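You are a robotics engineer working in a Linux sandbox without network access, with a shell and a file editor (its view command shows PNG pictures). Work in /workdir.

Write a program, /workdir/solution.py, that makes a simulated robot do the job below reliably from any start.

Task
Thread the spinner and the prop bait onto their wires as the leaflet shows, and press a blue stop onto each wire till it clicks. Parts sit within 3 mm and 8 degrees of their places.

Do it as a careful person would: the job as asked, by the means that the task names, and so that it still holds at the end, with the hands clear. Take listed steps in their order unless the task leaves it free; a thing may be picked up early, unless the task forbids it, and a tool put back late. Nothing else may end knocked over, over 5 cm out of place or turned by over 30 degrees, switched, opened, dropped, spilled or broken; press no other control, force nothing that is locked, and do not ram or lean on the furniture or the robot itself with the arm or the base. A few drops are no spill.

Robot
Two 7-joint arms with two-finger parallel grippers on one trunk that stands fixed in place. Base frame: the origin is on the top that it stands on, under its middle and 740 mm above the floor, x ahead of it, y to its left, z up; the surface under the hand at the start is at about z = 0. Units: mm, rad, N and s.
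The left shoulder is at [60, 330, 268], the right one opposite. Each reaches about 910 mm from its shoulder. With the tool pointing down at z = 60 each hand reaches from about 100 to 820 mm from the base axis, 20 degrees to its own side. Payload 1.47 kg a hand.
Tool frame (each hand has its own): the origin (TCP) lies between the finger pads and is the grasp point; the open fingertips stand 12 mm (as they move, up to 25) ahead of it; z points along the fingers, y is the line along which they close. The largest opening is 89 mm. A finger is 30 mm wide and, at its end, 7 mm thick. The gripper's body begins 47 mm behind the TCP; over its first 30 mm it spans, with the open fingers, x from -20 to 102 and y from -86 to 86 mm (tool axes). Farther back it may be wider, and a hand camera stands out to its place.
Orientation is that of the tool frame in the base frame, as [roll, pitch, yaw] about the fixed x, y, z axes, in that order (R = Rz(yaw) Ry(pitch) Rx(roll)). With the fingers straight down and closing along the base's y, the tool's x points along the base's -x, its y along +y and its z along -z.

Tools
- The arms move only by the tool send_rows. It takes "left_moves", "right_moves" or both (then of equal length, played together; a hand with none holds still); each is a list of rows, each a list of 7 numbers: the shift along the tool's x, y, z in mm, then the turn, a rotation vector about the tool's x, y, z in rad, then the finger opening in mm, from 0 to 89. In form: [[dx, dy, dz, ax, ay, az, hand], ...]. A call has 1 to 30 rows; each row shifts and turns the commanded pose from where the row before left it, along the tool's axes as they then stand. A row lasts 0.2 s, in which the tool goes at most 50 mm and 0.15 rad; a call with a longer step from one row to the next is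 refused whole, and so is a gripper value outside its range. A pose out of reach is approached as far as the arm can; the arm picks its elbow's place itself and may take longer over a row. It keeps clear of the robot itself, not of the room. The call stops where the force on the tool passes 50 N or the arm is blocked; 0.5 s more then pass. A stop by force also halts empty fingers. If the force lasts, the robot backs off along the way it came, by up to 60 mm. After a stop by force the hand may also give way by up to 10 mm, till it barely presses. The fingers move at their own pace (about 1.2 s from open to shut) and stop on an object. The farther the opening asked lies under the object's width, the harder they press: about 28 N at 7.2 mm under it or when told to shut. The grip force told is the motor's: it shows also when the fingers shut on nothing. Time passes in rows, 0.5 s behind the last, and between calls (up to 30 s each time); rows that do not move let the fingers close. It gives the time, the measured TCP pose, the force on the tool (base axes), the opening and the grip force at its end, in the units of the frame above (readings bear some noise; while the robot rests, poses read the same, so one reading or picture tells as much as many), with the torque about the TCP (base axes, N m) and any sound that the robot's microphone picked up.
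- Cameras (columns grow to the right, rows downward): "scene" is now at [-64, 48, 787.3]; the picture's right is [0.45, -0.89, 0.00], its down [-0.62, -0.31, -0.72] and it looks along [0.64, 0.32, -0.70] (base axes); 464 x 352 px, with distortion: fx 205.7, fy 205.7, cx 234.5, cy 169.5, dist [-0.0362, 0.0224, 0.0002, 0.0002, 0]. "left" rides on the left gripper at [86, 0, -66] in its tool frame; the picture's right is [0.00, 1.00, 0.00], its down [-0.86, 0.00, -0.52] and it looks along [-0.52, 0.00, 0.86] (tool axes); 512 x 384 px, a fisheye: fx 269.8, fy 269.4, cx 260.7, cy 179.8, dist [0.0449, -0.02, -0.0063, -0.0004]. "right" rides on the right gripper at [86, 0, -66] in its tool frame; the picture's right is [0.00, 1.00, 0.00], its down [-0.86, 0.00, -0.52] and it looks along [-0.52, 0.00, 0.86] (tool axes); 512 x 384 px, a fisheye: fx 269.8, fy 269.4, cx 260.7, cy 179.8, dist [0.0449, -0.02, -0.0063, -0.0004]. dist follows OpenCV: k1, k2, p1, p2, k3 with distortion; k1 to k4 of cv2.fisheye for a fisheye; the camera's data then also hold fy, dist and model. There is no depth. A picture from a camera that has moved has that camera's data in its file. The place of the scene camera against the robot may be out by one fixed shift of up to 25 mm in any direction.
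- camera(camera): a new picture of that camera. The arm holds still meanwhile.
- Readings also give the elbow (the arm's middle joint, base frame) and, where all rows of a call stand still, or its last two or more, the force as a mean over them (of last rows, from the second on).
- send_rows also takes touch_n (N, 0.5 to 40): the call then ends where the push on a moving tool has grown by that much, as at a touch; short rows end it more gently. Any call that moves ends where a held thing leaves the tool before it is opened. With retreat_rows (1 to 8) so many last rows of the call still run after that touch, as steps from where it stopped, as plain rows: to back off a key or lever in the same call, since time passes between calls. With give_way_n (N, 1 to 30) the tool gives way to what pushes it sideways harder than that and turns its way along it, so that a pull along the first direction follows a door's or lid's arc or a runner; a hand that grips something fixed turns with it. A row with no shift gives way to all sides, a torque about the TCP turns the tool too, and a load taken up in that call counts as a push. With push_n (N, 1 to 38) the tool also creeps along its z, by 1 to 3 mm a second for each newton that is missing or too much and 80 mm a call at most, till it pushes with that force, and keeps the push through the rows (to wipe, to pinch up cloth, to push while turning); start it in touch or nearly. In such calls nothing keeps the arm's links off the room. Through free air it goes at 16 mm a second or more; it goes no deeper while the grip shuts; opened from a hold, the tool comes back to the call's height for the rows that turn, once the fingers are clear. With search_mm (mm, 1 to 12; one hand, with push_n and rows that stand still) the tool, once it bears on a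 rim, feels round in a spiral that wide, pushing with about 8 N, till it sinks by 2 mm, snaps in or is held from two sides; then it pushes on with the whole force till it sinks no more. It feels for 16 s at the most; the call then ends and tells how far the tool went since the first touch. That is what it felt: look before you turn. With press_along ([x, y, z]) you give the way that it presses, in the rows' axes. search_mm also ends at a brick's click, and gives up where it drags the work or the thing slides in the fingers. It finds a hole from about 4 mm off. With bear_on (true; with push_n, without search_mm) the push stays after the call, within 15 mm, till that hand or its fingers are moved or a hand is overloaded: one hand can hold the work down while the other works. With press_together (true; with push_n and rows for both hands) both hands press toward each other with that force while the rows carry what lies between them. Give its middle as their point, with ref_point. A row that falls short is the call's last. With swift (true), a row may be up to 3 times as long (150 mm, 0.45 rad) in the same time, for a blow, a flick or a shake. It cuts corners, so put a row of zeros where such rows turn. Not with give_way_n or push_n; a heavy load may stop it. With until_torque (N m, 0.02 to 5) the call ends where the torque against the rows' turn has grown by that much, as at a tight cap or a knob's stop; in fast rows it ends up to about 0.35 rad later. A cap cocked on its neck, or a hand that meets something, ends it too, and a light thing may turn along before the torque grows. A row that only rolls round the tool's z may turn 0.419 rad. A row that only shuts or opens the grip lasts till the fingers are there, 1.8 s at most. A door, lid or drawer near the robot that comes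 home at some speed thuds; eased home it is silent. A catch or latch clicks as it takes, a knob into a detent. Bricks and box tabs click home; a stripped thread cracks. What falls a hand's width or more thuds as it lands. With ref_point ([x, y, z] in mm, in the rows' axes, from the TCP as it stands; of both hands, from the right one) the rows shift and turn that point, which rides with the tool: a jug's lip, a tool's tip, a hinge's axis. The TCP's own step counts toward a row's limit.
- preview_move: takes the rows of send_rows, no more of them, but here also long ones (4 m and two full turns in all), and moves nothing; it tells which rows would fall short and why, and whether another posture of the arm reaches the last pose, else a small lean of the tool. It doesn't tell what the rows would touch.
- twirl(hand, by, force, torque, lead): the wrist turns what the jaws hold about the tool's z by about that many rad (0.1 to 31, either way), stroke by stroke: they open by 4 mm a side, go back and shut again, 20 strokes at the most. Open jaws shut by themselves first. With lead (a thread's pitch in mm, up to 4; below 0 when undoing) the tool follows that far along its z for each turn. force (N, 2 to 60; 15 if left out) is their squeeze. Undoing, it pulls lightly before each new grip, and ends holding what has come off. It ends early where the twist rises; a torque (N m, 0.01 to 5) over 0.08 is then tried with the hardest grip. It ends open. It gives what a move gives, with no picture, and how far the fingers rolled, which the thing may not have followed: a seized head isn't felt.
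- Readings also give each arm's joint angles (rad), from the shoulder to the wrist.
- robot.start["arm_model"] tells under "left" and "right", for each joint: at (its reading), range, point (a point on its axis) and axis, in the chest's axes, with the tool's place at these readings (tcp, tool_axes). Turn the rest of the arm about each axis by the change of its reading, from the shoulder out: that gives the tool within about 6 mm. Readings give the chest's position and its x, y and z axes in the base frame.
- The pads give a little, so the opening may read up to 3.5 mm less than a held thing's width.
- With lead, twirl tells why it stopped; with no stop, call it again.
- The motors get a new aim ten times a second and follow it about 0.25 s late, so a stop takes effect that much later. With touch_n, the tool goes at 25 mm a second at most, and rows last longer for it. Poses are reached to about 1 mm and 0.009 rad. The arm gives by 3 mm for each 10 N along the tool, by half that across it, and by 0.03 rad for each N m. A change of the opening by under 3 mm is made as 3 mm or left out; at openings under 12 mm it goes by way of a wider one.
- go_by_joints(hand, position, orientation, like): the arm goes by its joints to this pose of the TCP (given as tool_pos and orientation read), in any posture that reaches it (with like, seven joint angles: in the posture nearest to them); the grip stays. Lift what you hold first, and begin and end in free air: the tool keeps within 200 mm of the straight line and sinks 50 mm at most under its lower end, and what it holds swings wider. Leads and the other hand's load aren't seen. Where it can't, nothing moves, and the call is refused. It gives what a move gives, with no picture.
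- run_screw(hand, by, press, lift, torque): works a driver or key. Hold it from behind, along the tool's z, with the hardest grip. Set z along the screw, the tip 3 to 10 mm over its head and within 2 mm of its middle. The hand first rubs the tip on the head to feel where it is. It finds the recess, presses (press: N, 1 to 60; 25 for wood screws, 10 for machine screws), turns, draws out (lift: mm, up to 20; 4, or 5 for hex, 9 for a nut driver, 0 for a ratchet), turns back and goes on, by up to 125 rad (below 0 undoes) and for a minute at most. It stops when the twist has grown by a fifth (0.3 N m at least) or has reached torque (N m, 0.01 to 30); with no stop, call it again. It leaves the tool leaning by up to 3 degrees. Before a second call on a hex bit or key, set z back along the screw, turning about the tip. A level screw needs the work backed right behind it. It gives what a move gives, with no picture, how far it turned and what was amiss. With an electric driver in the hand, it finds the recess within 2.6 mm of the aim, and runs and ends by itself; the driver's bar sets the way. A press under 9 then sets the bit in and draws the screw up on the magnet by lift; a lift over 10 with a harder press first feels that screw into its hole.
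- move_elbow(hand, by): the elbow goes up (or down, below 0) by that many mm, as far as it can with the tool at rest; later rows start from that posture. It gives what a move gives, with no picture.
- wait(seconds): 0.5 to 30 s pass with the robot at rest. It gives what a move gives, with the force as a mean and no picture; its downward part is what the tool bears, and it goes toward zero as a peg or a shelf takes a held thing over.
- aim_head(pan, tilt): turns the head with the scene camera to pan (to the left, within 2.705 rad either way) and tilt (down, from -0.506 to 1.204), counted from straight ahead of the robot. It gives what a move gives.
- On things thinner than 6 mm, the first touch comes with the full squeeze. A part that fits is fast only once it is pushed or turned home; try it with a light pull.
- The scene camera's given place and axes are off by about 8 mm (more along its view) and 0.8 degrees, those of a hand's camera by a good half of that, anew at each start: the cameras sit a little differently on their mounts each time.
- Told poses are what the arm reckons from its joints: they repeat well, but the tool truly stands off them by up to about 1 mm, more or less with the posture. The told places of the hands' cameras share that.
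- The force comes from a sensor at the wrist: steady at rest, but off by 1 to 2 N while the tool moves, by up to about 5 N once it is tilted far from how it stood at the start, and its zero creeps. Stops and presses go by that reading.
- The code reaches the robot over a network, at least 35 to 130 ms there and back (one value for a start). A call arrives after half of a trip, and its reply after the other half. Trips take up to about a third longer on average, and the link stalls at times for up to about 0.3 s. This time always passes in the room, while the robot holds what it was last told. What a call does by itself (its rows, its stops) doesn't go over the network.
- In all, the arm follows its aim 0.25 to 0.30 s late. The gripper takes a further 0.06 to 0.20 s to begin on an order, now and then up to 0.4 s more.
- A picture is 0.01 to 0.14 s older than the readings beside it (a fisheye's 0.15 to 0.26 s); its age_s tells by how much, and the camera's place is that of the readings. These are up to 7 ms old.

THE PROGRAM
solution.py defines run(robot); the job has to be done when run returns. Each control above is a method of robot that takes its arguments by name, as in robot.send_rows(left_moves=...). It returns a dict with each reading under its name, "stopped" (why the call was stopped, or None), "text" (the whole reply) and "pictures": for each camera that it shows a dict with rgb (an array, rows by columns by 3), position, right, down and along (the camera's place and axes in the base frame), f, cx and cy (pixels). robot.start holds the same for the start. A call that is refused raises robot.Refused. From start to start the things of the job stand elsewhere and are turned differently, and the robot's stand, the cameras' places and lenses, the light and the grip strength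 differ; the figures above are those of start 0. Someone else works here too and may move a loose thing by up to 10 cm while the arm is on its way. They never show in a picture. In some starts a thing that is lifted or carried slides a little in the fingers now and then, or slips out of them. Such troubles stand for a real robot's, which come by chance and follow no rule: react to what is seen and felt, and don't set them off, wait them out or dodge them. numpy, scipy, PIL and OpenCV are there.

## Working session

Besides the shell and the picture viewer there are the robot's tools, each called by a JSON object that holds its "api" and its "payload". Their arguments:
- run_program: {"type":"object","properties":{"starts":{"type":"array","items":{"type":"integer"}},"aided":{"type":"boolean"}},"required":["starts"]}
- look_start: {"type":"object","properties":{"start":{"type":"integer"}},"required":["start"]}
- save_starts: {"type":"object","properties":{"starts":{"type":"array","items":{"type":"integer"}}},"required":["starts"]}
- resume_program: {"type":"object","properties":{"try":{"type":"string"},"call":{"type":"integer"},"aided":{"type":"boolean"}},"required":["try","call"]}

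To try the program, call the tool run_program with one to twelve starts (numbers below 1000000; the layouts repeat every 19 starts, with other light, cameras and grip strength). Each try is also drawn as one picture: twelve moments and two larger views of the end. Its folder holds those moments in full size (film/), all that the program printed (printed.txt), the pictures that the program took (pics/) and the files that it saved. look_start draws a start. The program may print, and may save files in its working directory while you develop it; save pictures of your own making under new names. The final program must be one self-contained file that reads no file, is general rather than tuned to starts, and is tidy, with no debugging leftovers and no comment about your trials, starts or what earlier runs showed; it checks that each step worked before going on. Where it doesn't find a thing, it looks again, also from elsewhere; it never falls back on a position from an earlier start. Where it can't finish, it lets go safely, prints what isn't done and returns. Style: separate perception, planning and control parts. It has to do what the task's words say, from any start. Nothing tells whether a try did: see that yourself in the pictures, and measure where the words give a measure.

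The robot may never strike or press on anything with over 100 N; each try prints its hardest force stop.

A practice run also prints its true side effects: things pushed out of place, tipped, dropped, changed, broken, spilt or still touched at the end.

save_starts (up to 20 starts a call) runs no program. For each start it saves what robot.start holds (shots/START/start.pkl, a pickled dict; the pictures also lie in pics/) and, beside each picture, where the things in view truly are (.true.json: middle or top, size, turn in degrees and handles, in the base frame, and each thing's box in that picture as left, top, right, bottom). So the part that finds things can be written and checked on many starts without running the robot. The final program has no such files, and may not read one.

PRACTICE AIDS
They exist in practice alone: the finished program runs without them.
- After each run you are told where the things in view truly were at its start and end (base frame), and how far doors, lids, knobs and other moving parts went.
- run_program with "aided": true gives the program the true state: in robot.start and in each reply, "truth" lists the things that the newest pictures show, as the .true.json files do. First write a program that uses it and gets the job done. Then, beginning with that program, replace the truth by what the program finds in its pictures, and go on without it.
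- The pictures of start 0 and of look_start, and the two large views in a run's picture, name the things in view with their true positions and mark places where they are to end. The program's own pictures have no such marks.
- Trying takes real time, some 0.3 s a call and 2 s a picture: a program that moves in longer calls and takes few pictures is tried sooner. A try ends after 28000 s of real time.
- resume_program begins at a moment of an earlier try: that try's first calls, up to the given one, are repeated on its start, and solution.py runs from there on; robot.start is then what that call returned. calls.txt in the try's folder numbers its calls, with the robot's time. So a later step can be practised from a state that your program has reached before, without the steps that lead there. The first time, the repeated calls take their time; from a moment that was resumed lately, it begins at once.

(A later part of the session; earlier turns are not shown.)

```bash
cd /workdir && cat src/a_geometry.py src/b_camera.py src/c_hand.py src/d_things.py src/d_zfixtures.py
```

```text
"""Threads a spinner and a prop bait onto the two wires of their holder and caps both wires.

The file has five parts: geometry, the models of the parts, perception, planning and control.
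Lengths are in mm, angles in rad, forces in N; places are in the robot's base frame.
"""
import itertools
import math
from dataclasses import dataclass, field, replace
from functools import cached_property

import cv2
import numpy as np
from scipy import ndimage
from scipy.optimize import least_squares
from scipy.spatial import ConvexHull, Delaunay, cKDTree
from scipy.spatial.transform import Rotation

# ======================================================================================
# Geometry
# ======================================================================================

UP = np.array([0.0, 0.0, 1.0])


def unit(v):
    v = np.asarray(v, float)
    return v / np.maximum(np.linalg.norm(v, axis=-1, keepdims=True), 1e-12)


def norm(v):
    return float(np.linalg.norm(v))


def wrap(angle, period=2 * math.pi):
    return (angle + period / 2) % period - period / 2


def heading(azimuth):
    return np.array([math.cos(azimuth), math.sin(azimuth), 0.0])


def azimuth_of(v):
    return math.atan2(v[1], v[0])


def angle_between(a, b):
    return math.acos(float(np.clip(unit(a) @ unit(b), -1, 1)))


def turn(rotvec):
    return cv2.Rodrigues(np.asarray(rotvec, float))[0]


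def rotvec_of(matrix):
    return Rotation.from_matrix(matrix).as_rotvec()


def roll_pitch_yaw(R):
    yaw = math.atan2(R[1, 0], R[0, 0])
    rest = turn(-yaw * UP) @ R
    return [math.atan2(-rest[1, 2], rest[1, 1]), math.atan2(-rest[2, 0], rest[0, 0]), yaw]


def turn_onto(a, b):
    """The least turn that takes direction a to direction b."""
    axis = np.cross(a, b)
    if norm(axis) < 1e-9:
        return np.eye(3) if np.dot(a, b) > 0 else turn(frame_along(a)[:, 0] * math.pi)
    return turn(unit(axis) * angle_between(a, b))


def frame_along(z, hint=(1.0, 0.0, 0.0)):
    """Axes whose third is z and whose first lies as near to the hint as it can."""
    z = unit(z)
    x = np.asarray(hint, float) - z * (z @ hint)
    if norm(x) < 1e-3:
        x = np.cross(z, [0.0, 1.0, 0.0]) if abs(z[1]) < 0.9 else np.cross(z, UP)
    x = unit(x)
    return np.column_stack([x, np.cross(z, x), z])


def tool_axes(azimuth, lean):
    """Tool axes with level jaws, the fingers leaning toward the azimuth and the camera on that side."""
    h = heading(azimuth)
    z = h * math.sin(lean) - UP * math.cos(lean)
    x = h * math.cos(lean) + UP * math.sin(lean)
    return np.column_stack([x, np.cross(z, x), z])


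@dataclass(frozen=True)
class Pose:
    p: np.ndarray
    R: np.ndarray

    def __matmul__(self, other):
        return Pose(self.p + self.R @ other.p, self.R @ other.R)

    def inverse(self):
        return Pose(-self.R.T @ self.p, self.R.T)

    def apply(self, points):
        return np.asarray(points) @ self.R.T + self.p

    def local(self, points):
        return (np.asarray(points) - self.p) @ self.R

    def shifted(self, by):
        return Pose(self.p + by, self.R)

    def toward(self, other, share):
        return Pose(self.p + (other.p - self.p) * share,
                    self.R @ turn(rotvec_of(self.R.T @ other.R) * share))

    def gap(self, other):
        """Distance and angle to another pose."""
        return norm(other.p - self.p), norm(rotvec_of(self.R.T @ other.R))


@dataclass(frozen=True)
class Lens:
    """OpenCV's fisheye model."""
    focal: np.ndarray
    centre: np.ndarray
    dist: np.ndarray

    def _radius(self, theta):
        t2 = theta * theta
        k = self.dist
        return theta * (1 + t2 * (k[0] + t2 * (k[1] + t2 * (k[2] + t2 * k[3]))))

    def project(self, points):
        off_axis = np.maximum(np.hypot(points[..., 0], points[..., 1]), 1e-9)
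        theta = np.arctan2(off_axis, points[..., 2])
        radius = self._radius(np.minimum(theta, 1.25)) + 3 * np.maximum(theta - 1.25, 0)
        return points[..., :2] * (radius / off_axis)[..., None] * self.focal + self.centre

    def rays(self, pixels):
        xy = (np.asarray(pixels, float) - self.centre) / self.focal
        radius = np.maximum(np.linalg.norm(xy, axis=-1), 1e-9)
        theta = np.linspace(0, 1.25, 800)
        theta = np.interp(radius, self._radius(theta), theta)
        return np.concatenate([xy * (np.sin(theta) / radius)[..., None], np.cos(theta)[..., None]], -1)

# ======================================================================================
# Models of the hand and of the things
# ======================================================================================

CAMERA_PITCH = 0.544
CAMERA_MOUNT = Pose(np.array([86.7, 0.0, -66.65]),
                    turn([0.0, -CAMERA_PITCH, 0.0]) @ turn([0.0, 0.0, math.pi / 2]))
PAD_HALF_WIDTH = 15.0


def tip_reach(opening):
    """How far the fingertips stand ahead of the TCP: they ride on 55 mm links."""
    return math.sqrt(55.0 ** 2 - (opening / 2 - 9.6) ** 2) - 30.0


def finger_boxes(opening):
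    """Both fingers with their links, as (low corner, high corner) in the tool frame."""
    y, tip = opening / 2, tip_reach(opening)
    side = [((-15, y, tip - 40), (15, y + 7, tip - 0.7)),
            ((-9, y, tip - 40), (9, y + 14, tip - 11)),
            ((-13, y, tip - 58), (13, y + 30, tip - 38)),
            ((-13, 0, -75), (13, min(y + 53, 86), tip - 56))]
    mirrored = [((lo[0], -hi[1], lo[2]), (hi[0], -lo[1], hi[2])) for lo, hi in side]
    return np.array(side + mirrored, float)


def finger_outline(opening):
    """Points on the fingers' outline as the hand's camera sees it, and the outline's directions there."""
    y, tip = opening / 2, tip_reach(opening)
    lines = [((10, y, tip - 1.7), (-11, y, tip - 1.7), 8), ((-15, y, tip - 4), (-15, y, tip - 30), 8),
             ((15, y + 6, tip - 2.3), (15, y + 3, tip - 2.3), 3), ((15, y + 7, tip - 9), (15, y + 7, tip - 2), 4)]
    if opening < 60:
        lines.append(((7, y + 14, tip - 27), (7, y + 14, tip - 20), 4))
    points, directions = [], []
    for side, (a, b, count) in itertools.product((1, -1), lines):
        a, b = np.multiply(a, [1, side, 1]), np.multiply(b, [1, side, 1])
        points.append(np.linspace(a, b, count))
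        directions.append(np.tile(unit(b - a) * side, (count, 1)))
    return np.vstack(points), np.vstack(directions)


PALM_BOXES = np.array([((-22, -56, -77), (22, 56, -47)),
                       ((-38, -56, -185), (40, 56, -77)),
                       ((-58, -24, -119), (-30, 24, -78)),
                       ((40, -8, -125), (80, 8, -85)),
                       ((70, -18, -102), (112, 18, -62))], float)


def box_corners(boxes):
    pick = np.array(list(itertools.product((0, 1), repeat=3)))
    return boxes[:, pick, np.arange(3)]


def box_distance(points, boxes):
    """Each point's signed distance from the nearest box."""
    out = np.abs(points[..., None, :] - boxes.mean(1)) - (boxes[:, 1] - boxes[:, 0]) / 2
    return (np.linalg.norm(np.maximum(out, 0), axis=-1) + np.minimum(out.max(-1), 0)).min(-1)


def lathe(*profile, around=18):
    """Points on a body of revolution about z, from (height, radius) pairs."""
    a = np.linspace(0, 2 * math.pi, around, endpoint=False)
    return np.vstack([np.column_stack([r * np.cos(a), r * np.sin(a), np.full(around, z)]) for z, r in profile])


def leaf(root, tip, width, twist=0.0, taper=0.0, bulge=0.0):
    """Points on an oval blade from its root to its tip."""
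    along = (np.array(tip, float) - root) / 2
    across = turn(unit(along) * twist) @ [0.0, width / 2, 0.0]
    normal = unit(np.cross(along, across))
    a = np.linspace(0, 2 * math.pi, 24, endpoint=False)[:, None]
    rim = np.cos(a) * along + np.sin(a) * (1 + taper * np.cos(a)) * across
    return np.vstack([rim, 0.6 * rim[::2] + bulge * normal]) + root + along


@dataclass(frozen=True, eq=False)
class Kind:
    """A kind of part. Its frame has z along the bore, upward as threaded, with the origin at the foot."""
    name: str
    colour: str
    pieces: tuple               # convex pieces in the part's colour
    height: float
    grip_heights: tuple         # where the pads may take it, the best place first
    grip_width: float
    marks: tuple = ()           # convex pieces that are white, grey or black
    mouths: tuple = (1, -1)     # the ends at which the bore can be seen: top, foot
    either_way_up: bool = False
    yaw_period: float = 0.0     # 0 where the turn about the bore cannot be seen
    winged: bool = False        # the jaws must close across the part's x
    usual_match: float = 0.86   # how well its outline can be expected to fit
    rest_tilt: float = 0.0      # about the part's y, when it stands on a flat top

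    @cached_property
    def outline(self):
        return np.vstack(self.pieces + self.marks)

    @cached_property
    def middle(self):
        return (self.outline.min(0) + self.outline.max(0)) / 2

    @cached_property
    def radius(self):
        return float(np.linalg.norm(self.outline - self.middle, axis=1).max())

    @cached_property
    def colour_centre(self):
        """The middle of what shows in the part's colour."""
        sizes = [ConvexHull(piece, qhull_options="QJ").area for piece in self.pieces]
        return np.average([piece.mean(0) for piece in self.pieces], axis=0, weights=sizes)

    @cached_property
    def skin(self):
        """Points about 2 mm apart all over the part."""
        points = [self.outline]
        for piece in self.pieces + self.marks:
            corners = piece[ConvexHull(piece, qhull_options="QJ").simplices]
            shares = np.random.default_rng(0).dirichlet(np.ones(3), 40)
            points.append((shares @ corners).reshape(-1, 3))
        points = np.vstack(points)
        return points[np.unique(np.round(points / 1.8), axis=0, return_index=True)[1]]


def bead(name, colour, radius):
    shape = lathe(*[(7 + z, radius * math.sqrt(1 - (z / 9.4) ** 2)) for z in (-7, -5, -2.6, 0, 2.6, 5, 7)])
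    return Kind(name, colour, (shape,), 14, (7,), 14.2, either_way_up=True)


MOUTH_RADIUS = 2.4
HUB = lathe((0, 5.5), (12, 5.5))
RED_BEAD = bead("red bead", "red", 7.1)
WHITE_BEAD = bead("white bead", "plain", 7.5)
STOP = Kind("stop", "blue", (lathe((0, 5.9), (11.5, 5.9), (13.2, 5.3), (14, 4.2)),), 14, (7, 9.5), 12.1, mouths=(-1,))
BULLET = Kind("bullet weight", "brass", (lathe((0, 6.8), (2, 7.2), (14, 7.2), (21, 6.4), (27, 4.9)),),
              27, (12, 17), 14)
HEAD = Kind("head", "yellow", (lathe((0, 11.2), (2, 12.4), (12, 12.5), (17, 11.2), (21.5, 8.8), (25, 5.5)),),
            25, (10, 13, 15.5, 18), 25.2, yaw_period=math.pi,
            marks=tuple(lathe((12, 4), (13.4, 3.6), around=10)[:, [0, 2, 1]] * [1, s, 1] + 10.5 * UP for s in (1, -1)))
BODY = Kind("striped body", "green",
            (lathe((0, 5.5), (8, 8.3), (19, 11.2), (30, 12.5), (42, 12.5), (47, 11.6), (48, 10.3)),), 48, (32, 38), 24.2)
SKIRT = Kind("skirt", "orange", (lathe((0, 12.8), (12, 12.0), (22, 10.0), (30, 7.6)),), 42, (36,), 14.4,
             marks=(lathe((30, 6.3), (42, 6.3)),), mouths=(), usual_match=0.7)
BLADE = Kind("spinner blade", "brass", (HUB, leaf((5.5, 0, 10), (34, 0, -17.5), 24, taper=0.18, bulge=1.5)),
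             12, (6,), 10.5, yaw_period=2 * math.pi, winged=True, rest_tilt=-0.40)
PROPELLER = Kind("propeller", "plain", (HUB,) + tuple(leaf((5 * s, 0, 6), (27.3 * s, 0, 6), 13.5, 0.55 * s * s, 0.1)
                                                    for s in (1, -1)),
                 12, (7,), 10.5, either_way_up=True, yaw_period=math.pi, winged=True)
KINDS = (RED_BEAD, WHITE_BEAD, STOP, BULLET, HEAD, BODY, SKIRT, BLADE, PROPELLER)


@dataclass(frozen=True, eq=False)
class Part:
    """A part as it was seen: its pose, how much of its outline the pictures bear out, and the fit's cost."""
    kind: Kind
    pose: Pose
    match: float = 1.0
    cost: float = 0.0

    @property
    def middle(self):
        return self.pose.apply(self.kind.middle)

    @property
    def axis(self):
        return self.pose.R[:, 2]

    @cached_property
    def skin(self):
        return self.pose.apply(self.kind.skin)

    @property
    def upright(self):
        return (abs(self.axis[2]) if self.kind.either_way_up else self.axis[2]) > 0.6

    @property
    def inverted(self):
        return self.axis[2] < -0.6 and not self.kind.either_way_up

    @property
    def yaw(self):
        return azimuth_of(self.pose.R[:, 0])

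    @property
    def flipped(self):
        return self.pose @ Pose(self.kind.height * UP, turn([math.pi, 0, 0]))

    @property
    def both_ways(self):
        """The poses in which the part may count as the right way up."""
        return (self.pose, self.flipped) if self.kind.either_way_up else (self.pose,)


def grid_points(xs, ys, zs):
    return np.stack(np.meshgrid(xs, ys, zs), -1).reshape(-1, 3).astype(float)


def slab_points(half_length, half_width, top, cell=2.5):
    return grid_points(np.linspace(-half_length, half_length, int(2 * half_length / cell) + 1),
                       np.linspace(-half_width, half_width, int(2 * half_width / cell) + 1), [top])


@dataclass(frozen=True)
class Wire:
    name: str
    offset: float       # along the holder
    tip: float


SPINNER, PROP_BAIT = WIRES = Wire("spinner", -50, 162), Wire("prop bait", 50, 176)
STEPS = ((PROPELLER, PROP_BAIT), (SKIRT, SPINNER), (WHITE_BEAD, PROP_BAIT), (BULLET, SPINNER), (BODY, PROP_BAIT),
         (RED_BEAD, SPINNER), (RED_BEAD, PROP_BAIT), (BLADE, SPINNER), (HEAD, PROP_BAIT), (WHITE_BEAD, SPINNER),
         (PROPELLER, PROP_BAIT), (STOP, SPINNER), (STOP, PROP_BAIT))
STOP_DEPTH = 7.0        # how far a stop reaches down over its wire's tip


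@dataclass(frozen=True)
class Holder:
    """The wires' plate. Its x runs from the spinner's wire to the prop bait's; the labels lie toward -y."""
    pose: Pose
    HALF = (90.0, 40.0)
    TOP = 14.0
    SEAT = 40.0

    @property
    def yaw(self):
        return azimuth_of(self.pose.R[:, 0])

    def on_wire(self, wire, z):
        return self.pose.apply([wire.offset, 0.0, 0.0]) + np.multiply.outer(z, UP)

    def covers(self, places, margin=0.0):
        return (np.abs(self.pose.local(places)[..., :2]) < np.add(self.HALF, margin)).all(-1)

    @property
    def faces(self):
        corners = np.array([(1, 1, 0), (-1, 1, 0), (-1, -1, 0), (1, -1, 0)]) * [self.HALF[0] + 1.5, self.HALF[1] + 1.5, 0]
        return [self.pose.apply(corners + z * UP) for z in (0, self.TOP / 2, self.TOP)]

    def wire_points(self, wire):
        return self.on_wire(wire, np.arange(self.SEAT - 10, wire.tip + 1, 2.0))

    @property
    def points(self):
        clamps = [slab_points(13, 10, z) + [wire.offset, 0, 0] for wire in WIRES for z in (22, 30)]
        return self.pose.apply(np.vstack([slab_points(*self.HALF, self.TOP)] + clamps))


@dataclass(frozen=True)
class Board:
    """A parts board, x along its length. Each pin is listed as x, y and the greatest height of its boss."""
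    pose: Pose
    pins: tuple
    HALF = (125.0, 62.5)
    TOP = 12.0
    PIN_LENGTH = 8.0
    PATTERNS = (((-95, 30, 5), (-95, -30, 5), (-33, 12, 22), (30.5, 30, 5), (30.5, -30, 5), (94, 30, 5), (94, -30, 5)),
                ((-95, 30, 5), (-95, -30, 5), (93, 30, 5), (93, -30, 5), (-29, 0, 8), (32, 0, 8)))

    def covers(self, places, margin=0.0):
        return (np.abs(self.pose.local(places)[..., :2]) < np.add(self.HALF, margin)).all(-1)

    def pin_places(self, z):
        return self.pose.apply(np.array([(x, y, z) for x, y, _ in self.pins], float))

    def bosses_under(self, place):
        """The heights of the bosses within a part's reach of this place."""
        near = np.linalg.norm(self.pin_places(0)[:, :2] - place[:2], axis=1) < 6
        return [boss for (_, _, boss), is_near in zip(self.pins, near) if is_near]

    @property
    def points(self):
        pins = [lathe(*[(self.TOP + z, 4.0 if z <= boss else 0.8) for z in np.arange(1, boss + self.PIN_LENGTH + 1, 2)],
                      around=8) + [x, y, 0] for x, y, boss in self.pins]
        return self.pose.apply(np.vstack([slab_points(*self.HALF, self.TOP)] + pins))


@dataclass(frozen=True)
class OtherBoard:
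    """A board of another job, full of brass spacers that could pass for parts of this one."""
    pose: Pose
    HALF = (114.0, 51.0)

    def covers(self, places):
        return (np.abs(self.pose.local(places)[..., :2]) < self.HALF).all(-1)

    @property
    def points(self):
        x, y = self.HALF
        return self.pose.apply(np.vstack([slab_points(x, y, Board.TOP)] + [
            slab_points(x - 12, y - 14, z, 5.0) for z in (28, 45, 62)]))


@dataclass(frozen=True)
class Leaflet:
    """The standing leaflet. The origin is the middle of its front edge, and y leads in under it."""
    pose: Pose
    HALF_WIDTH = 210.0
    RIDGE = (141.0, 265.0)

    @property
    def faces(self):
        w, (depth, height) = self.HALF_WIDTH + 4, self.RIDGE
        slopes = [[(-w, y, 0), (w, y, 0), (w, depth, height), (-w, depth, height)] for y in (-3, 195)]
        return [self.pose.apply(np.array(corners, float)) for corners in slopes + [
            [(-w, -3, 0), (w, -3, 0), (w, 195, 0), (-w, 195, 0)]]]

    @property
    def points(self):
        x, share, _ = grid_points(np.arange(-self.HALF_WIDTH, self.HALF_WIDTH + 1, 4), np.linspace(0, 1, 76), [0]).T
        return self.pose.apply(np.column_stack([x, share * self.RIDGE[0], share * self.RIDGE[1]]))


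@dataclass
class Scene:
    """All that is known to be on the bench."""
    holder: Holder
    boards: list
    other_board: OtherBoard
    leaflet: Leaflet
    clutter: np.ndarray                             # points on things that have no part in the job
    footprints: np.ndarray = None
    loose: list = field(default_factory=list)       # parts that wait to be threaded
    stacks: dict = field(default_factory=lambda: {wire: [] for wire in WIRES})      # parts in the holder's frame

    def ground(self, places):
        return np.max([top.TOP * top.covers(places) for top in self.boards + [self.holder]], 0)

    def stack_top(self, wire):
        return Holder.SEAT + sum(part.kind.height for part in self.stacks[wire])

    def seat(self, kind, wire):
        """The height at which the foot of the wire's next part comes to rest."""
        return wire.tip - STOP_DEPTH if kind is STOP else self.stack_top(wire)

    def well_on_bench(self, places):
        """Which places lie well within the ring of the job's things as they were first seen."""
        middle = (self.footprints.min(0) + self.footprints.max(0)) / 2
        return Delaunay((middle + 0.85 * (self.footprints - middle))[:, :2]).find_simplex(places[:, :2]) >= 0

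    def threaded(self, wires=WIRES):
        return [replace(part, pose=self.holder.pose @ part.pose) for wire in wires for part in self.stacks[wire]]

    def obstacles(self, but=None):
        """Points on everything but one part."""
        things = [self.holder, self.leaflet, self.other_board] + self.boards
        points = [thing.points for thing in things if thing] + [self.clutter]
        points += [self.holder.wire_points(wire) for wire in WIRES]
        points += [part.skin for part in self.loose if part is not but]
        points += [self.holder.pose.apply(part.skin) for wire in WIRES for part in self.stacks[wire] if part is not but]
        return np.vstack(points)
```

```bash
cd /workdir && cat src/p_arm.py src/k_kinematics.py src/l_space.py src/g_plan.py; cat dev.py hooks.py rl.py
```

```text
# ======================================================================================
# Control
# ======================================================================================

class Slipped(Exception):
    """The part has left the fingers."""


class Unfinished(Exception):
    """A step that cannot be done."""


def reading_pose(reading, hand):
    return Pose(np.array(reading[hand + "_tool_pos"], float),
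                Rotation.from_euler("xyz", reading[hand + "_orientation"]).as_matrix())


class Arm:
    """One arm with its gripper and camera. It keeps track of the commanded pose, on which all rows build."""

    def __init__(self, robot, hand):
        self.robot, self.hand, self.reading = robot, hand, robot.start
        chest = Pose(np.array(self.reading["chest position"]), np.array(self.reading["chest axes"]).T)
        self.kinematics = Kinematics(self.reading["arm_model"][hand], chest)
        self.eye = Eye()
        self.aim = self.pose
        self.asked_opening = min(89.0, self.opening)
        self.held_width = None
        self.sounds = []

    @property
    def pose(self):
        return reading_pose(self.reading, self.hand)

    @property
    def joints(self):
        return np.array(self.reading[self.hand + "_joint angles"])

    @property
    def force(self):
        return np.array(self.reading[self.hand + "_force"])

    @property
    def opening(self):
        return float(self.reading[self.hand + "_opening"])

    def _note(self, reading):
        self.reading = reading
        if reading.get("heard"):
            self.sounds.append(str(reading["heard"]))
            DBG('heard', reading["heard"])
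        if self.held_width and (self.opening < min(self.held_width - 4.5, 7.0) or "left the tool" in str(reading["stopped"])):
            DBG('SLIPPED', self.opening, self.pose.p, reading["stopped"])
            self.held_width, self.aim = None, self.pose
            raise Slipped("the part slipped out of the fingers")

    def move(self, *goals, step=45.0, opening=None, rest=0, **guard):
        """Goes through the goals along straight lines, then rests for so many rows. True if it got there."""
        if opening is not None:
            self.asked_opening = float(np.clip(opening, 0, 89))
        rows, last = [], self.aim
        for start, goal in zip((self.aim,) + goals, goals):
            distance, angle = start.gap(goal)
            count = max(1, math.ceil(distance / step), math.ceil(angle / 0.13))
            for pose in (start.toward(goal, (i + 1) / count) for i in range(count)):
                change, last = last.inverse() @ pose, pose
                rows.append([float(x) for x in (*change.p, *rotvec_of(change.R), self.asked_opening)])
        rows += [[0.0] * 6 + [self.asked_opening]] * rest
        for first in range(0, len(rows), 30):
            self._note(self.robot.send_rows(**{self.hand + "_moves": rows[first:first + 30]}, **guard))
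            if self.reading["stopped"] or "would meet" in self.reading["text"]:
                DBG('STOPPED', self.reading["stopped"]) if not guard else 0
                self.aim = self.pose
                return False
        distance, angle = self.pose.gap(last)
        self.aim = Pose(self.pose.p, last.R) if "give_way_n" in guard else last
        DBG('short', round(distance, 1), round(angle, 2)) if (distance > 3 or angle > 0.04) else 0
        return distance < (7 if "give_way_n" in guard else 3) and angle < 0.04

    def shift(self, by, **how):
        return self.move(self.aim.shifted(by), **how)

    def place(self, goal, step=10.0):
        """Moves, and then makes up for what the fingertips fall short."""
        self.move(goal, step=step, rest=2)
        for _ in range(2):
            pose = self.pose
            miss = goal.apply(PAD_POINT) - pose.apply(PAD_POINT)
            if (norm(miss) < 0.55 and goal.gap(pose)[1] < 0.012) or norm(miss) > 6:
                break
            self.move(goal @ pose.inverse() @ self.aim, rest=2)
        return self.pose.gap(goal)[0] < 2

    def grip(self, opening):
        self.held_width = None
        self.move(self.aim, opening=opening)

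    def hold(self, least, most):
        """Shuts the fingers. True if they stop on something of such a width; from then on its loss is noticed."""
        self.grip(0)
        if least < self.opening < most:
            self.held_width = self.opening
        return self.held_width is not None

    def swing(self, goal, posture):
        """Goes by the joints. True if it got there."""
        try:
            self._note(self.robot.go_by_joints(
                hand=self.hand, position=[float(x) for x in goal.p], like=[float(x) for x in posture],
                orientation=roll_pitch_yaw(goal.R)))
        except self.robot.Refused:
            DBG('refused', goal.p, posture, self.joints)
            return False
        distance, angle = self.pose.gap(goal)
        self.aim = self.pose if self.reading["stopped"] else goal
        DBG('swing off', distance, angle, posture, self.joints) if distance > 4 or np.abs(posture - self.joints).max() > 0.4 else 0
        return distance < 8 and angle < 0.06

    def look(self):
        """A view from where the arm rests."""
        picture = self.robot.camera(camera=self.hand)["pictures"][self.hand]
        view = View(picture, self.pose, self.opening, self.eye)
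        DBG_VIEW(view)
        return view


# ======================================================================================
# Planning
# ======================================================================================

class Kinematics:
    """One arm's chain, worked on many postures at once."""

    def __init__(self, model, chest):
        self.at = np.array(model["at"])
        self.low, self.high = np.array(model["range"]).T
        self.points = chest.apply(model["point"])
        self.axes = unit(np.array(model["axis"]) @ chest.R.T)
        axes = Rotation.from_matrix(np.array(model["tool_axes"]).T).as_matrix()
        self.tool = chest @ Pose(np.array(model["tcp"]), axes)
        self.shoulder = self.points[0]
        self._skew = np.array([np.cross(np.eye(3), a) for a in self.axes])

    def chain(self, q):
        """Joint points (n, 7, 3), joint axes (n, 7, 3), tool places (n, 3) and tool axes (n, 3, 3)."""
        change = np.atleast_2d(q) - self.at
        R, t = np.tile(np.eye(3), (len(change), 1, 1)), np.zeros((len(change), 3))
        points, axes = [], []
        for i, K in enumerate(self._skew):
            points.append(R @ self.points[i] + t)
            axes.append(R @ self.axes[i])
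            a = change[:, i, None, None]
            R = R @ (np.eye(3) + np.sin(a) * K + (1 - np.cos(a)) * (K @ K))
            t = points[-1] - R @ self.points[i]
        return np.stack(points, 1), np.stack(axes, 1), R @ self.tool.p + t, R @ self.tool.R

    def pose(self, q):
        _, _, p, R = self.chain(q)
        return Pose(p[0], R[0])

    def may_reach(self, tool, spare=0.0):
        """A quick test that rules out poses for which the arm is too short."""
        return norm(tool.p - 247 * tool.R[:, 2] - self.shoulder) < 722 + spare

    def jacobian(self, points, axes, p):
        return np.concatenate([np.cross(axes, p[:, None] - points) / 300, axes], 2).transpose(0, 2, 1)

    def solve(self, p, R, q, rounds=40, margin=0.06):
        """Postures near q for the tool poses (p, R), and which of them get there."""
        q = np.array(np.atleast_2d(q), float)
        p, R = np.broadcast_to(p, (len(q), 3)), np.broadcast_to(R, (len(q), 3, 3))
        done = np.zeros(len(q), bool)
        for _ in range(rounds):
            live = np.flatnonzero(~done)
            if not len(live):
                break
            points, axes, tool_p, tool_R = self.chain(q[live])
            error = np.hstack([(p[live] - tool_p) / 300, rotvec_of(R[live] @ tool_R.transpose(0, 2, 1))])
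            size = np.linalg.norm(error, axis=1)
            done[live] = size < 1e-3
            J = self.jacobian(points, axes, tool_p)
            damping = (1e-4 + 0.05 * size * size)[:, None, None] * np.eye(6)
            step = (J.transpose(0, 2, 1) @ np.linalg.solve(J @ J.transpose(0, 2, 1) + damping, error[..., None]))[..., 0]
            step *= np.minimum(1, 0.5 / np.maximum(np.abs(step).max(1), 1e-9))[:, None]
            q[live] = np.clip(q[live] + step, self.low + margin, self.high - margin)
        return q, done

    def dexterity(self, q):
        """The Jacobian's least singular value: near 0 the arm cannot move some way."""
        points, axes, p, _ = self.chain(q)
        return np.linalg.svd(self.jacobian(points, axes, p), compute_uv=False)[:, -1]

    def seeds(self, place):
        """Postures to start a search from: the elbow up and swung to either side, the wrist in its several ways."""
        azimuth = azimuth_of(place - self.shoulder)
        wrists = ((0, 0.5, 0), (0, -0.6, 0), (1.5, 0.8, -1.5), (-1.5, 0.8, 1.5),
                  (0, 0.8, 2.5), (0, 0.8, -2.5), (1.5, 0.8, 1.5), (-1.5, 0.8, -1.5))
        return np.array([(swing - azimuth, 0.3, -swing, 2.0, *wrist)
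                         for swing in (-1.0, -0.5, 0.0, 0.5, 1.0) for wrist in wrists])


def segment_distance(points, a, b):
    """Distances (n, m) of m points from n segments."""
    ab = (b - a)[:, None]
    ap = points[None] - a[:, None]
    along = np.clip((ap * ab).sum(-1) / np.maximum((ab * ab).sum(-1), 1e-9), 0, 1)
    return np.linalg.norm(ap - along[..., None] * ab, axis=-1)


class Space:
    """What stands on the bench, as points on its surfaces, and the room that is left for the arm."""

    PALM_MARGIN = 4.0

    def __init__(self, kinematics, points):
        self.kinematics = kinematics
        self.points = points
        self.tree = cKDTree(points)
        self.coarse = self._thinned(points, 5.0)
        self.tall = self._thinned(points[points[:, 2] > 45], 12.0)

    @staticmethod
    def _thinned(points, cell):
        points = points[np.argsort(-points[:, 2])]
        return points[np.unique(np.floor(points / cell), axis=0, return_index=True)[1]]

    def finger_room(self, tool, opening):
        near = self.points[self.tree.query_ball_point(tool.apply([0, 0, -10]), 45 + opening / 2 + 20)]
        if not len(near):
            return 20.0
        return float(min(20.0, box_distance(tool.local(near), finger_boxes(opening)).min()))

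    def palm_room(self, tool, opening):
        boxes = np.concatenate([PALM_BOXES, finger_boxes(opening)[[3, 7]]])
        room = tool.apply(box_corners(boxes).reshape(-1, 3))[:, 2].min()
        local = tool.local(self.coarse)
        near = local[(np.abs(local - [25, 0, -110]) < [110, 110, 105]).all(1)]
        if len(near):
            room = min(room, box_distance(near, boxes).min())
        return float(min(20.0, room - self.PALM_MARGIN))

    def hand_room(self, tool, opening):
        return min(self.finger_room(tool, opening), self.palm_room(tool, opening))

    def arm_room(self, q):
        """For each posture, how far the links from the shoulder to the flange stay from everything."""
        points, axes, p, R = self.kinematics.chain(q)
        shoulder, elbow, wrist = points[:, 1], points[:, 3], points[:, 5]
        back, side = axes[:, 4], axes[:, 5]
        forearm, fork = wrist + 320 * back, wrist + 160 * back
        bow, housing = wrist + 70 * back + 52 * side, wrist + 54 * side
        head, flange = p - 250 * R[:, :, 2], p - 195 * R[:, :, 2]
        links = [(shoulder, elbow, 75), (elbow, forearm, 62), (forearm, fork, 48), (fork, wrist, 43), (fork, bow, 43),
                 (bow, housing, 43), (wrist - 16 * side, housing, 45), (wrist, head, 46), (wrist, flange, 42),
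                 (head, flange, 43)]
        room = np.full(len(p), np.inf)
        for a, b, radius in links:
            room = np.minimum(room, np.minimum(a[:, 2], b[:, 2]) - radius - 20)
            if len(self.tall) and min(a[:, 2].min(), b[:, 2].min()) < self.tall[:, 2].max() + radius + 40:
                room = np.minimum(room, segment_distance(self.tall, a, b).min(1) - radius)
        return np.minimum(room, 40.0)


def flat_pose(place, yaw):
    return Pose(np.array([place[0], place[1], 0.0]), turn(UP * yaw))


def rim_boxes(half_length, half_width, inner, outer):
    """Four boxes that frame a rectangle, from so far outside its edge to so far."""
    a, b = half_length, half_width
    return [(-a, a, b + inner, b + outer), (-a, a, -b - outer, -b - inner),
            (a + inner, a + outer, -b, b), (-a - outer, -a - inner, -b, b)]


class Plan:
    """The bench seen from straight above, put together from views, on a square grid."""

    def __init__(self, views, centre, half_size, cell):
        self.views, self.cell = views, cell
        ticks = np.arange(-half_size, half_size + cell / 2, cell)
        self.places = np.stack(np.meshgrid(ticks + centre[0], ticks + centre[1]), -1)

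    def layer(self, image_of, z):
        """The mean, over the views that show it, of some map of theirs at the level z."""
        points = np.dstack([self.places, np.full(self.places.shape[:2], z)])
        total, weight = 0.0, 1e-3
        for view in self.views:
            pixels = view.project(points)
            steepness = unit(view.camera.p - points)[..., 2]
            share = (sample(view.clear, pixels) > 0.9) * ramp(steepness, 0.45, 0.9)
            total, weight = total + share * sample(image_of(view).astype(np.float32), pixels), weight + share
        return (total / weight).astype(np.float32)

    def _stencil(self, terms, yaw):
        reach = max(math.hypot(max(abs(box[0]), abs(box[1])), max(abs(box[2]), abs(box[3])))
                    for _, boxes in terms for box in boxes)
        ticks = np.arange(-math.ceil(reach / self.cell), math.ceil(reach / self.cell) + 1) * self.cell
        x, y = np.moveaxis(np.stack(np.meshgrid(ticks, ticks), -1) @ turn(UP * yaw)[:2, :2], -1, 0)
        stencil = np.zeros(x.shape, np.float32)
        for weight, boxes in terms:
            inside = np.any([(x >= a) & (x < b) & (y >= c) & (y < d) for a, b, c, d in boxes], 0)
            stencil += weight * inside / inside.sum()
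        return stencil

    def placements(self, pattern, yaws, count=1, apart=0.0):
        """The best places of a pattern as (score, pose). It lists layers, each with weighted sets of boxes."""
        best, best_yaw = np.full(self.places.shape[:2], -np.inf), np.zeros(self.places.shape[:2])
        for yaw in yaws:
            score = sum(cv2.filter2D(layer, -1, self._stencil(terms, yaw), borderType=cv2.BORDER_CONSTANT)
                        for layer, terms in pattern)
            best_yaw[score > best] = yaw
            best = np.maximum(best, score)
        found = []
        for _ in range(count):
            cell = np.unravel_index(np.argmax(best), best.shape)
            pose = flat_pose(self.places[cell], best_yaw[cell])
            found.append((float(best[cell]), pose))
            local = np.abs((self.places - pose.p[:2]) @ pose.R[:2, :2])
            best[(local < apart).all(-1)] = -np.inf
        return found
"""development helpers: loads the sources into one namespace"""
import glob,pickle,json,os,sys,time
for _f in sorted(glob.glob('/workdir/src/*.py'))+['/workdir/hooks.py']:
    exec(compile(open(_f).read(),_f,'exec'))
def load(f): return pickle.load(open(f,'rb'))
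CAMERA_PLACE=CAMERA_MOUNT.p
"""development hooks: DBG lines in the sources are stripped from the final file"""
np.set_printoptions(precision=1,suppress=True,linewidth=220)
CALLS=[]; LOG=[]; VIEWS=[]; STATE={}
def DBG(*a):
    LOG.append(' '.join(str(x) for x in a))
    if STATE.get('file'): STATE['file'].write(f"[{STATE.get('calls',0)}] "+LOG[-1]+'\n'); STATE['file'].flush()
    elif STATE.get('echo'): print(LOG[-1])
def DBG_VIEW(v):
    VIEWS.append(dict(pic=v.picture,tool=(v.tool.p,v.tool.R),opening=v.opening,mount=(v.eye.mount.p,v.eye.mount.R),gains=v.eye.gains,truth=STATE.get('truth'),call=STATE.get('calls')))
    DBG('view',len(VIEWS)-1)
def DBG_SCENE(job):
    s=job.scene; m=CAMERA_MOUNT.inverse()@job.arm.eye.mount
    DBG('mount',m.p,rotvec_of(m.R)*1000,'holder',s.holder.pose.p,round(math.degrees(s.holder.yaw),1),'boards',len(s.boards),s.other_board is not None,s.leaflet is not None)
    DBG([(p.kind.name,p.middle.round().tolist(),round(p.axis[2].item(),1)) for p in s.loose])
def DBG_GRASP(job,part,g):
    if g is None: DBG('no grasp',part.middle,part.axis); return
    DBG('grasp',part.middle,'az',round(math.degrees(azimuth_of(facing(g.tool)))),'lean',round(math.degrees(math.asin(g.tool.R[2,0]))),'Lt',round(math.degrees(angle_between(g.held.R[:,2],-UP))),'pad',g.pad,'z',round(g.held.local(g.pad)[2]),'' if g.threads else 'SHIFT','op',g.opening,g.posture)
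def DBG_TRUTH(job,kind,held,wire): pass
class Spy:
    def __init__(s,r): s._r=r; s.start=r.start; s.Refused=r.Refused
    def __getattr__(s,n):
        f=getattr(s._r,n)
        def g(**k):
            try: r=f(**k)
            except s.Refused as e: DBG('REFUSED',n,e); raise
            STATE['calls']=STATE.get('calls',0)+1
            CALLS.append((n,k,{a:b for a,b in r.items() if a not in('pictures','truth','arm_model')}))
            if n=='camera': STATE['truth']=r.get('truth')
            return r
        return g
def dev_run(robot,main):
    STATE['file']=open('dbg.txt','w'); t=time.time()
    try: main(Spy(robot))
    finally:
        DBG('real time',round(time.time()-t)); pickle.dump(VIEWS,open('views.pkl','wb')); pickle.dump(CALLS,open('calls.pkl','wb'))
def DBG_SLIDE(kind,slides,score):
    i=score.argmax(); far=np.abs(slides-slides[i])>1.6; STATE['slide']=(slides,score)
    DBG('in hand',round(slides[i],1),'score',round(score[i]),'next',round(score[far].max()))
"""replays: views of a run"""
exec(open('/workdir/view.py').read())
np.set_printoptions(precision=2,suppress=True,linewidth=200)
def rviews(run):
    L=load(f'/workdir/runs/{run}/views.pkl'); e=L[-1]; eye=Eye(Pose(*e['mount']),e['gains']); V=[]
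    for e in L:
        v=View(e['pic'],Pose(*e['tool']),e['opening'],eye); v.truth=e['truth']; v.call=e['call']; V.append(v)
    return V
def kin(s):
    d=load(f'/workdir/shots/{s%19}/start.pkl'); return Kinematics(d['arm_model']['left'],Pose(np.array(d['chest position']),np.array(d['chest axes']).T))
def crop(im,c,r):
    return cv2.getRectSubPix(im.astype(np.float32),(2*r,2*r),(float(c[0]),float(c[1])))
def rscene(run,V=None):
    V=V or rviews(run); f=f'/workdir/runs/{run}/scene.pkl'
    sc=find_scene(V[:8],[]); sc.loose=find_parts([k for k,w in STEPS],V[:8],sc); sc.footprints=sc.obstacles(); return sc
```

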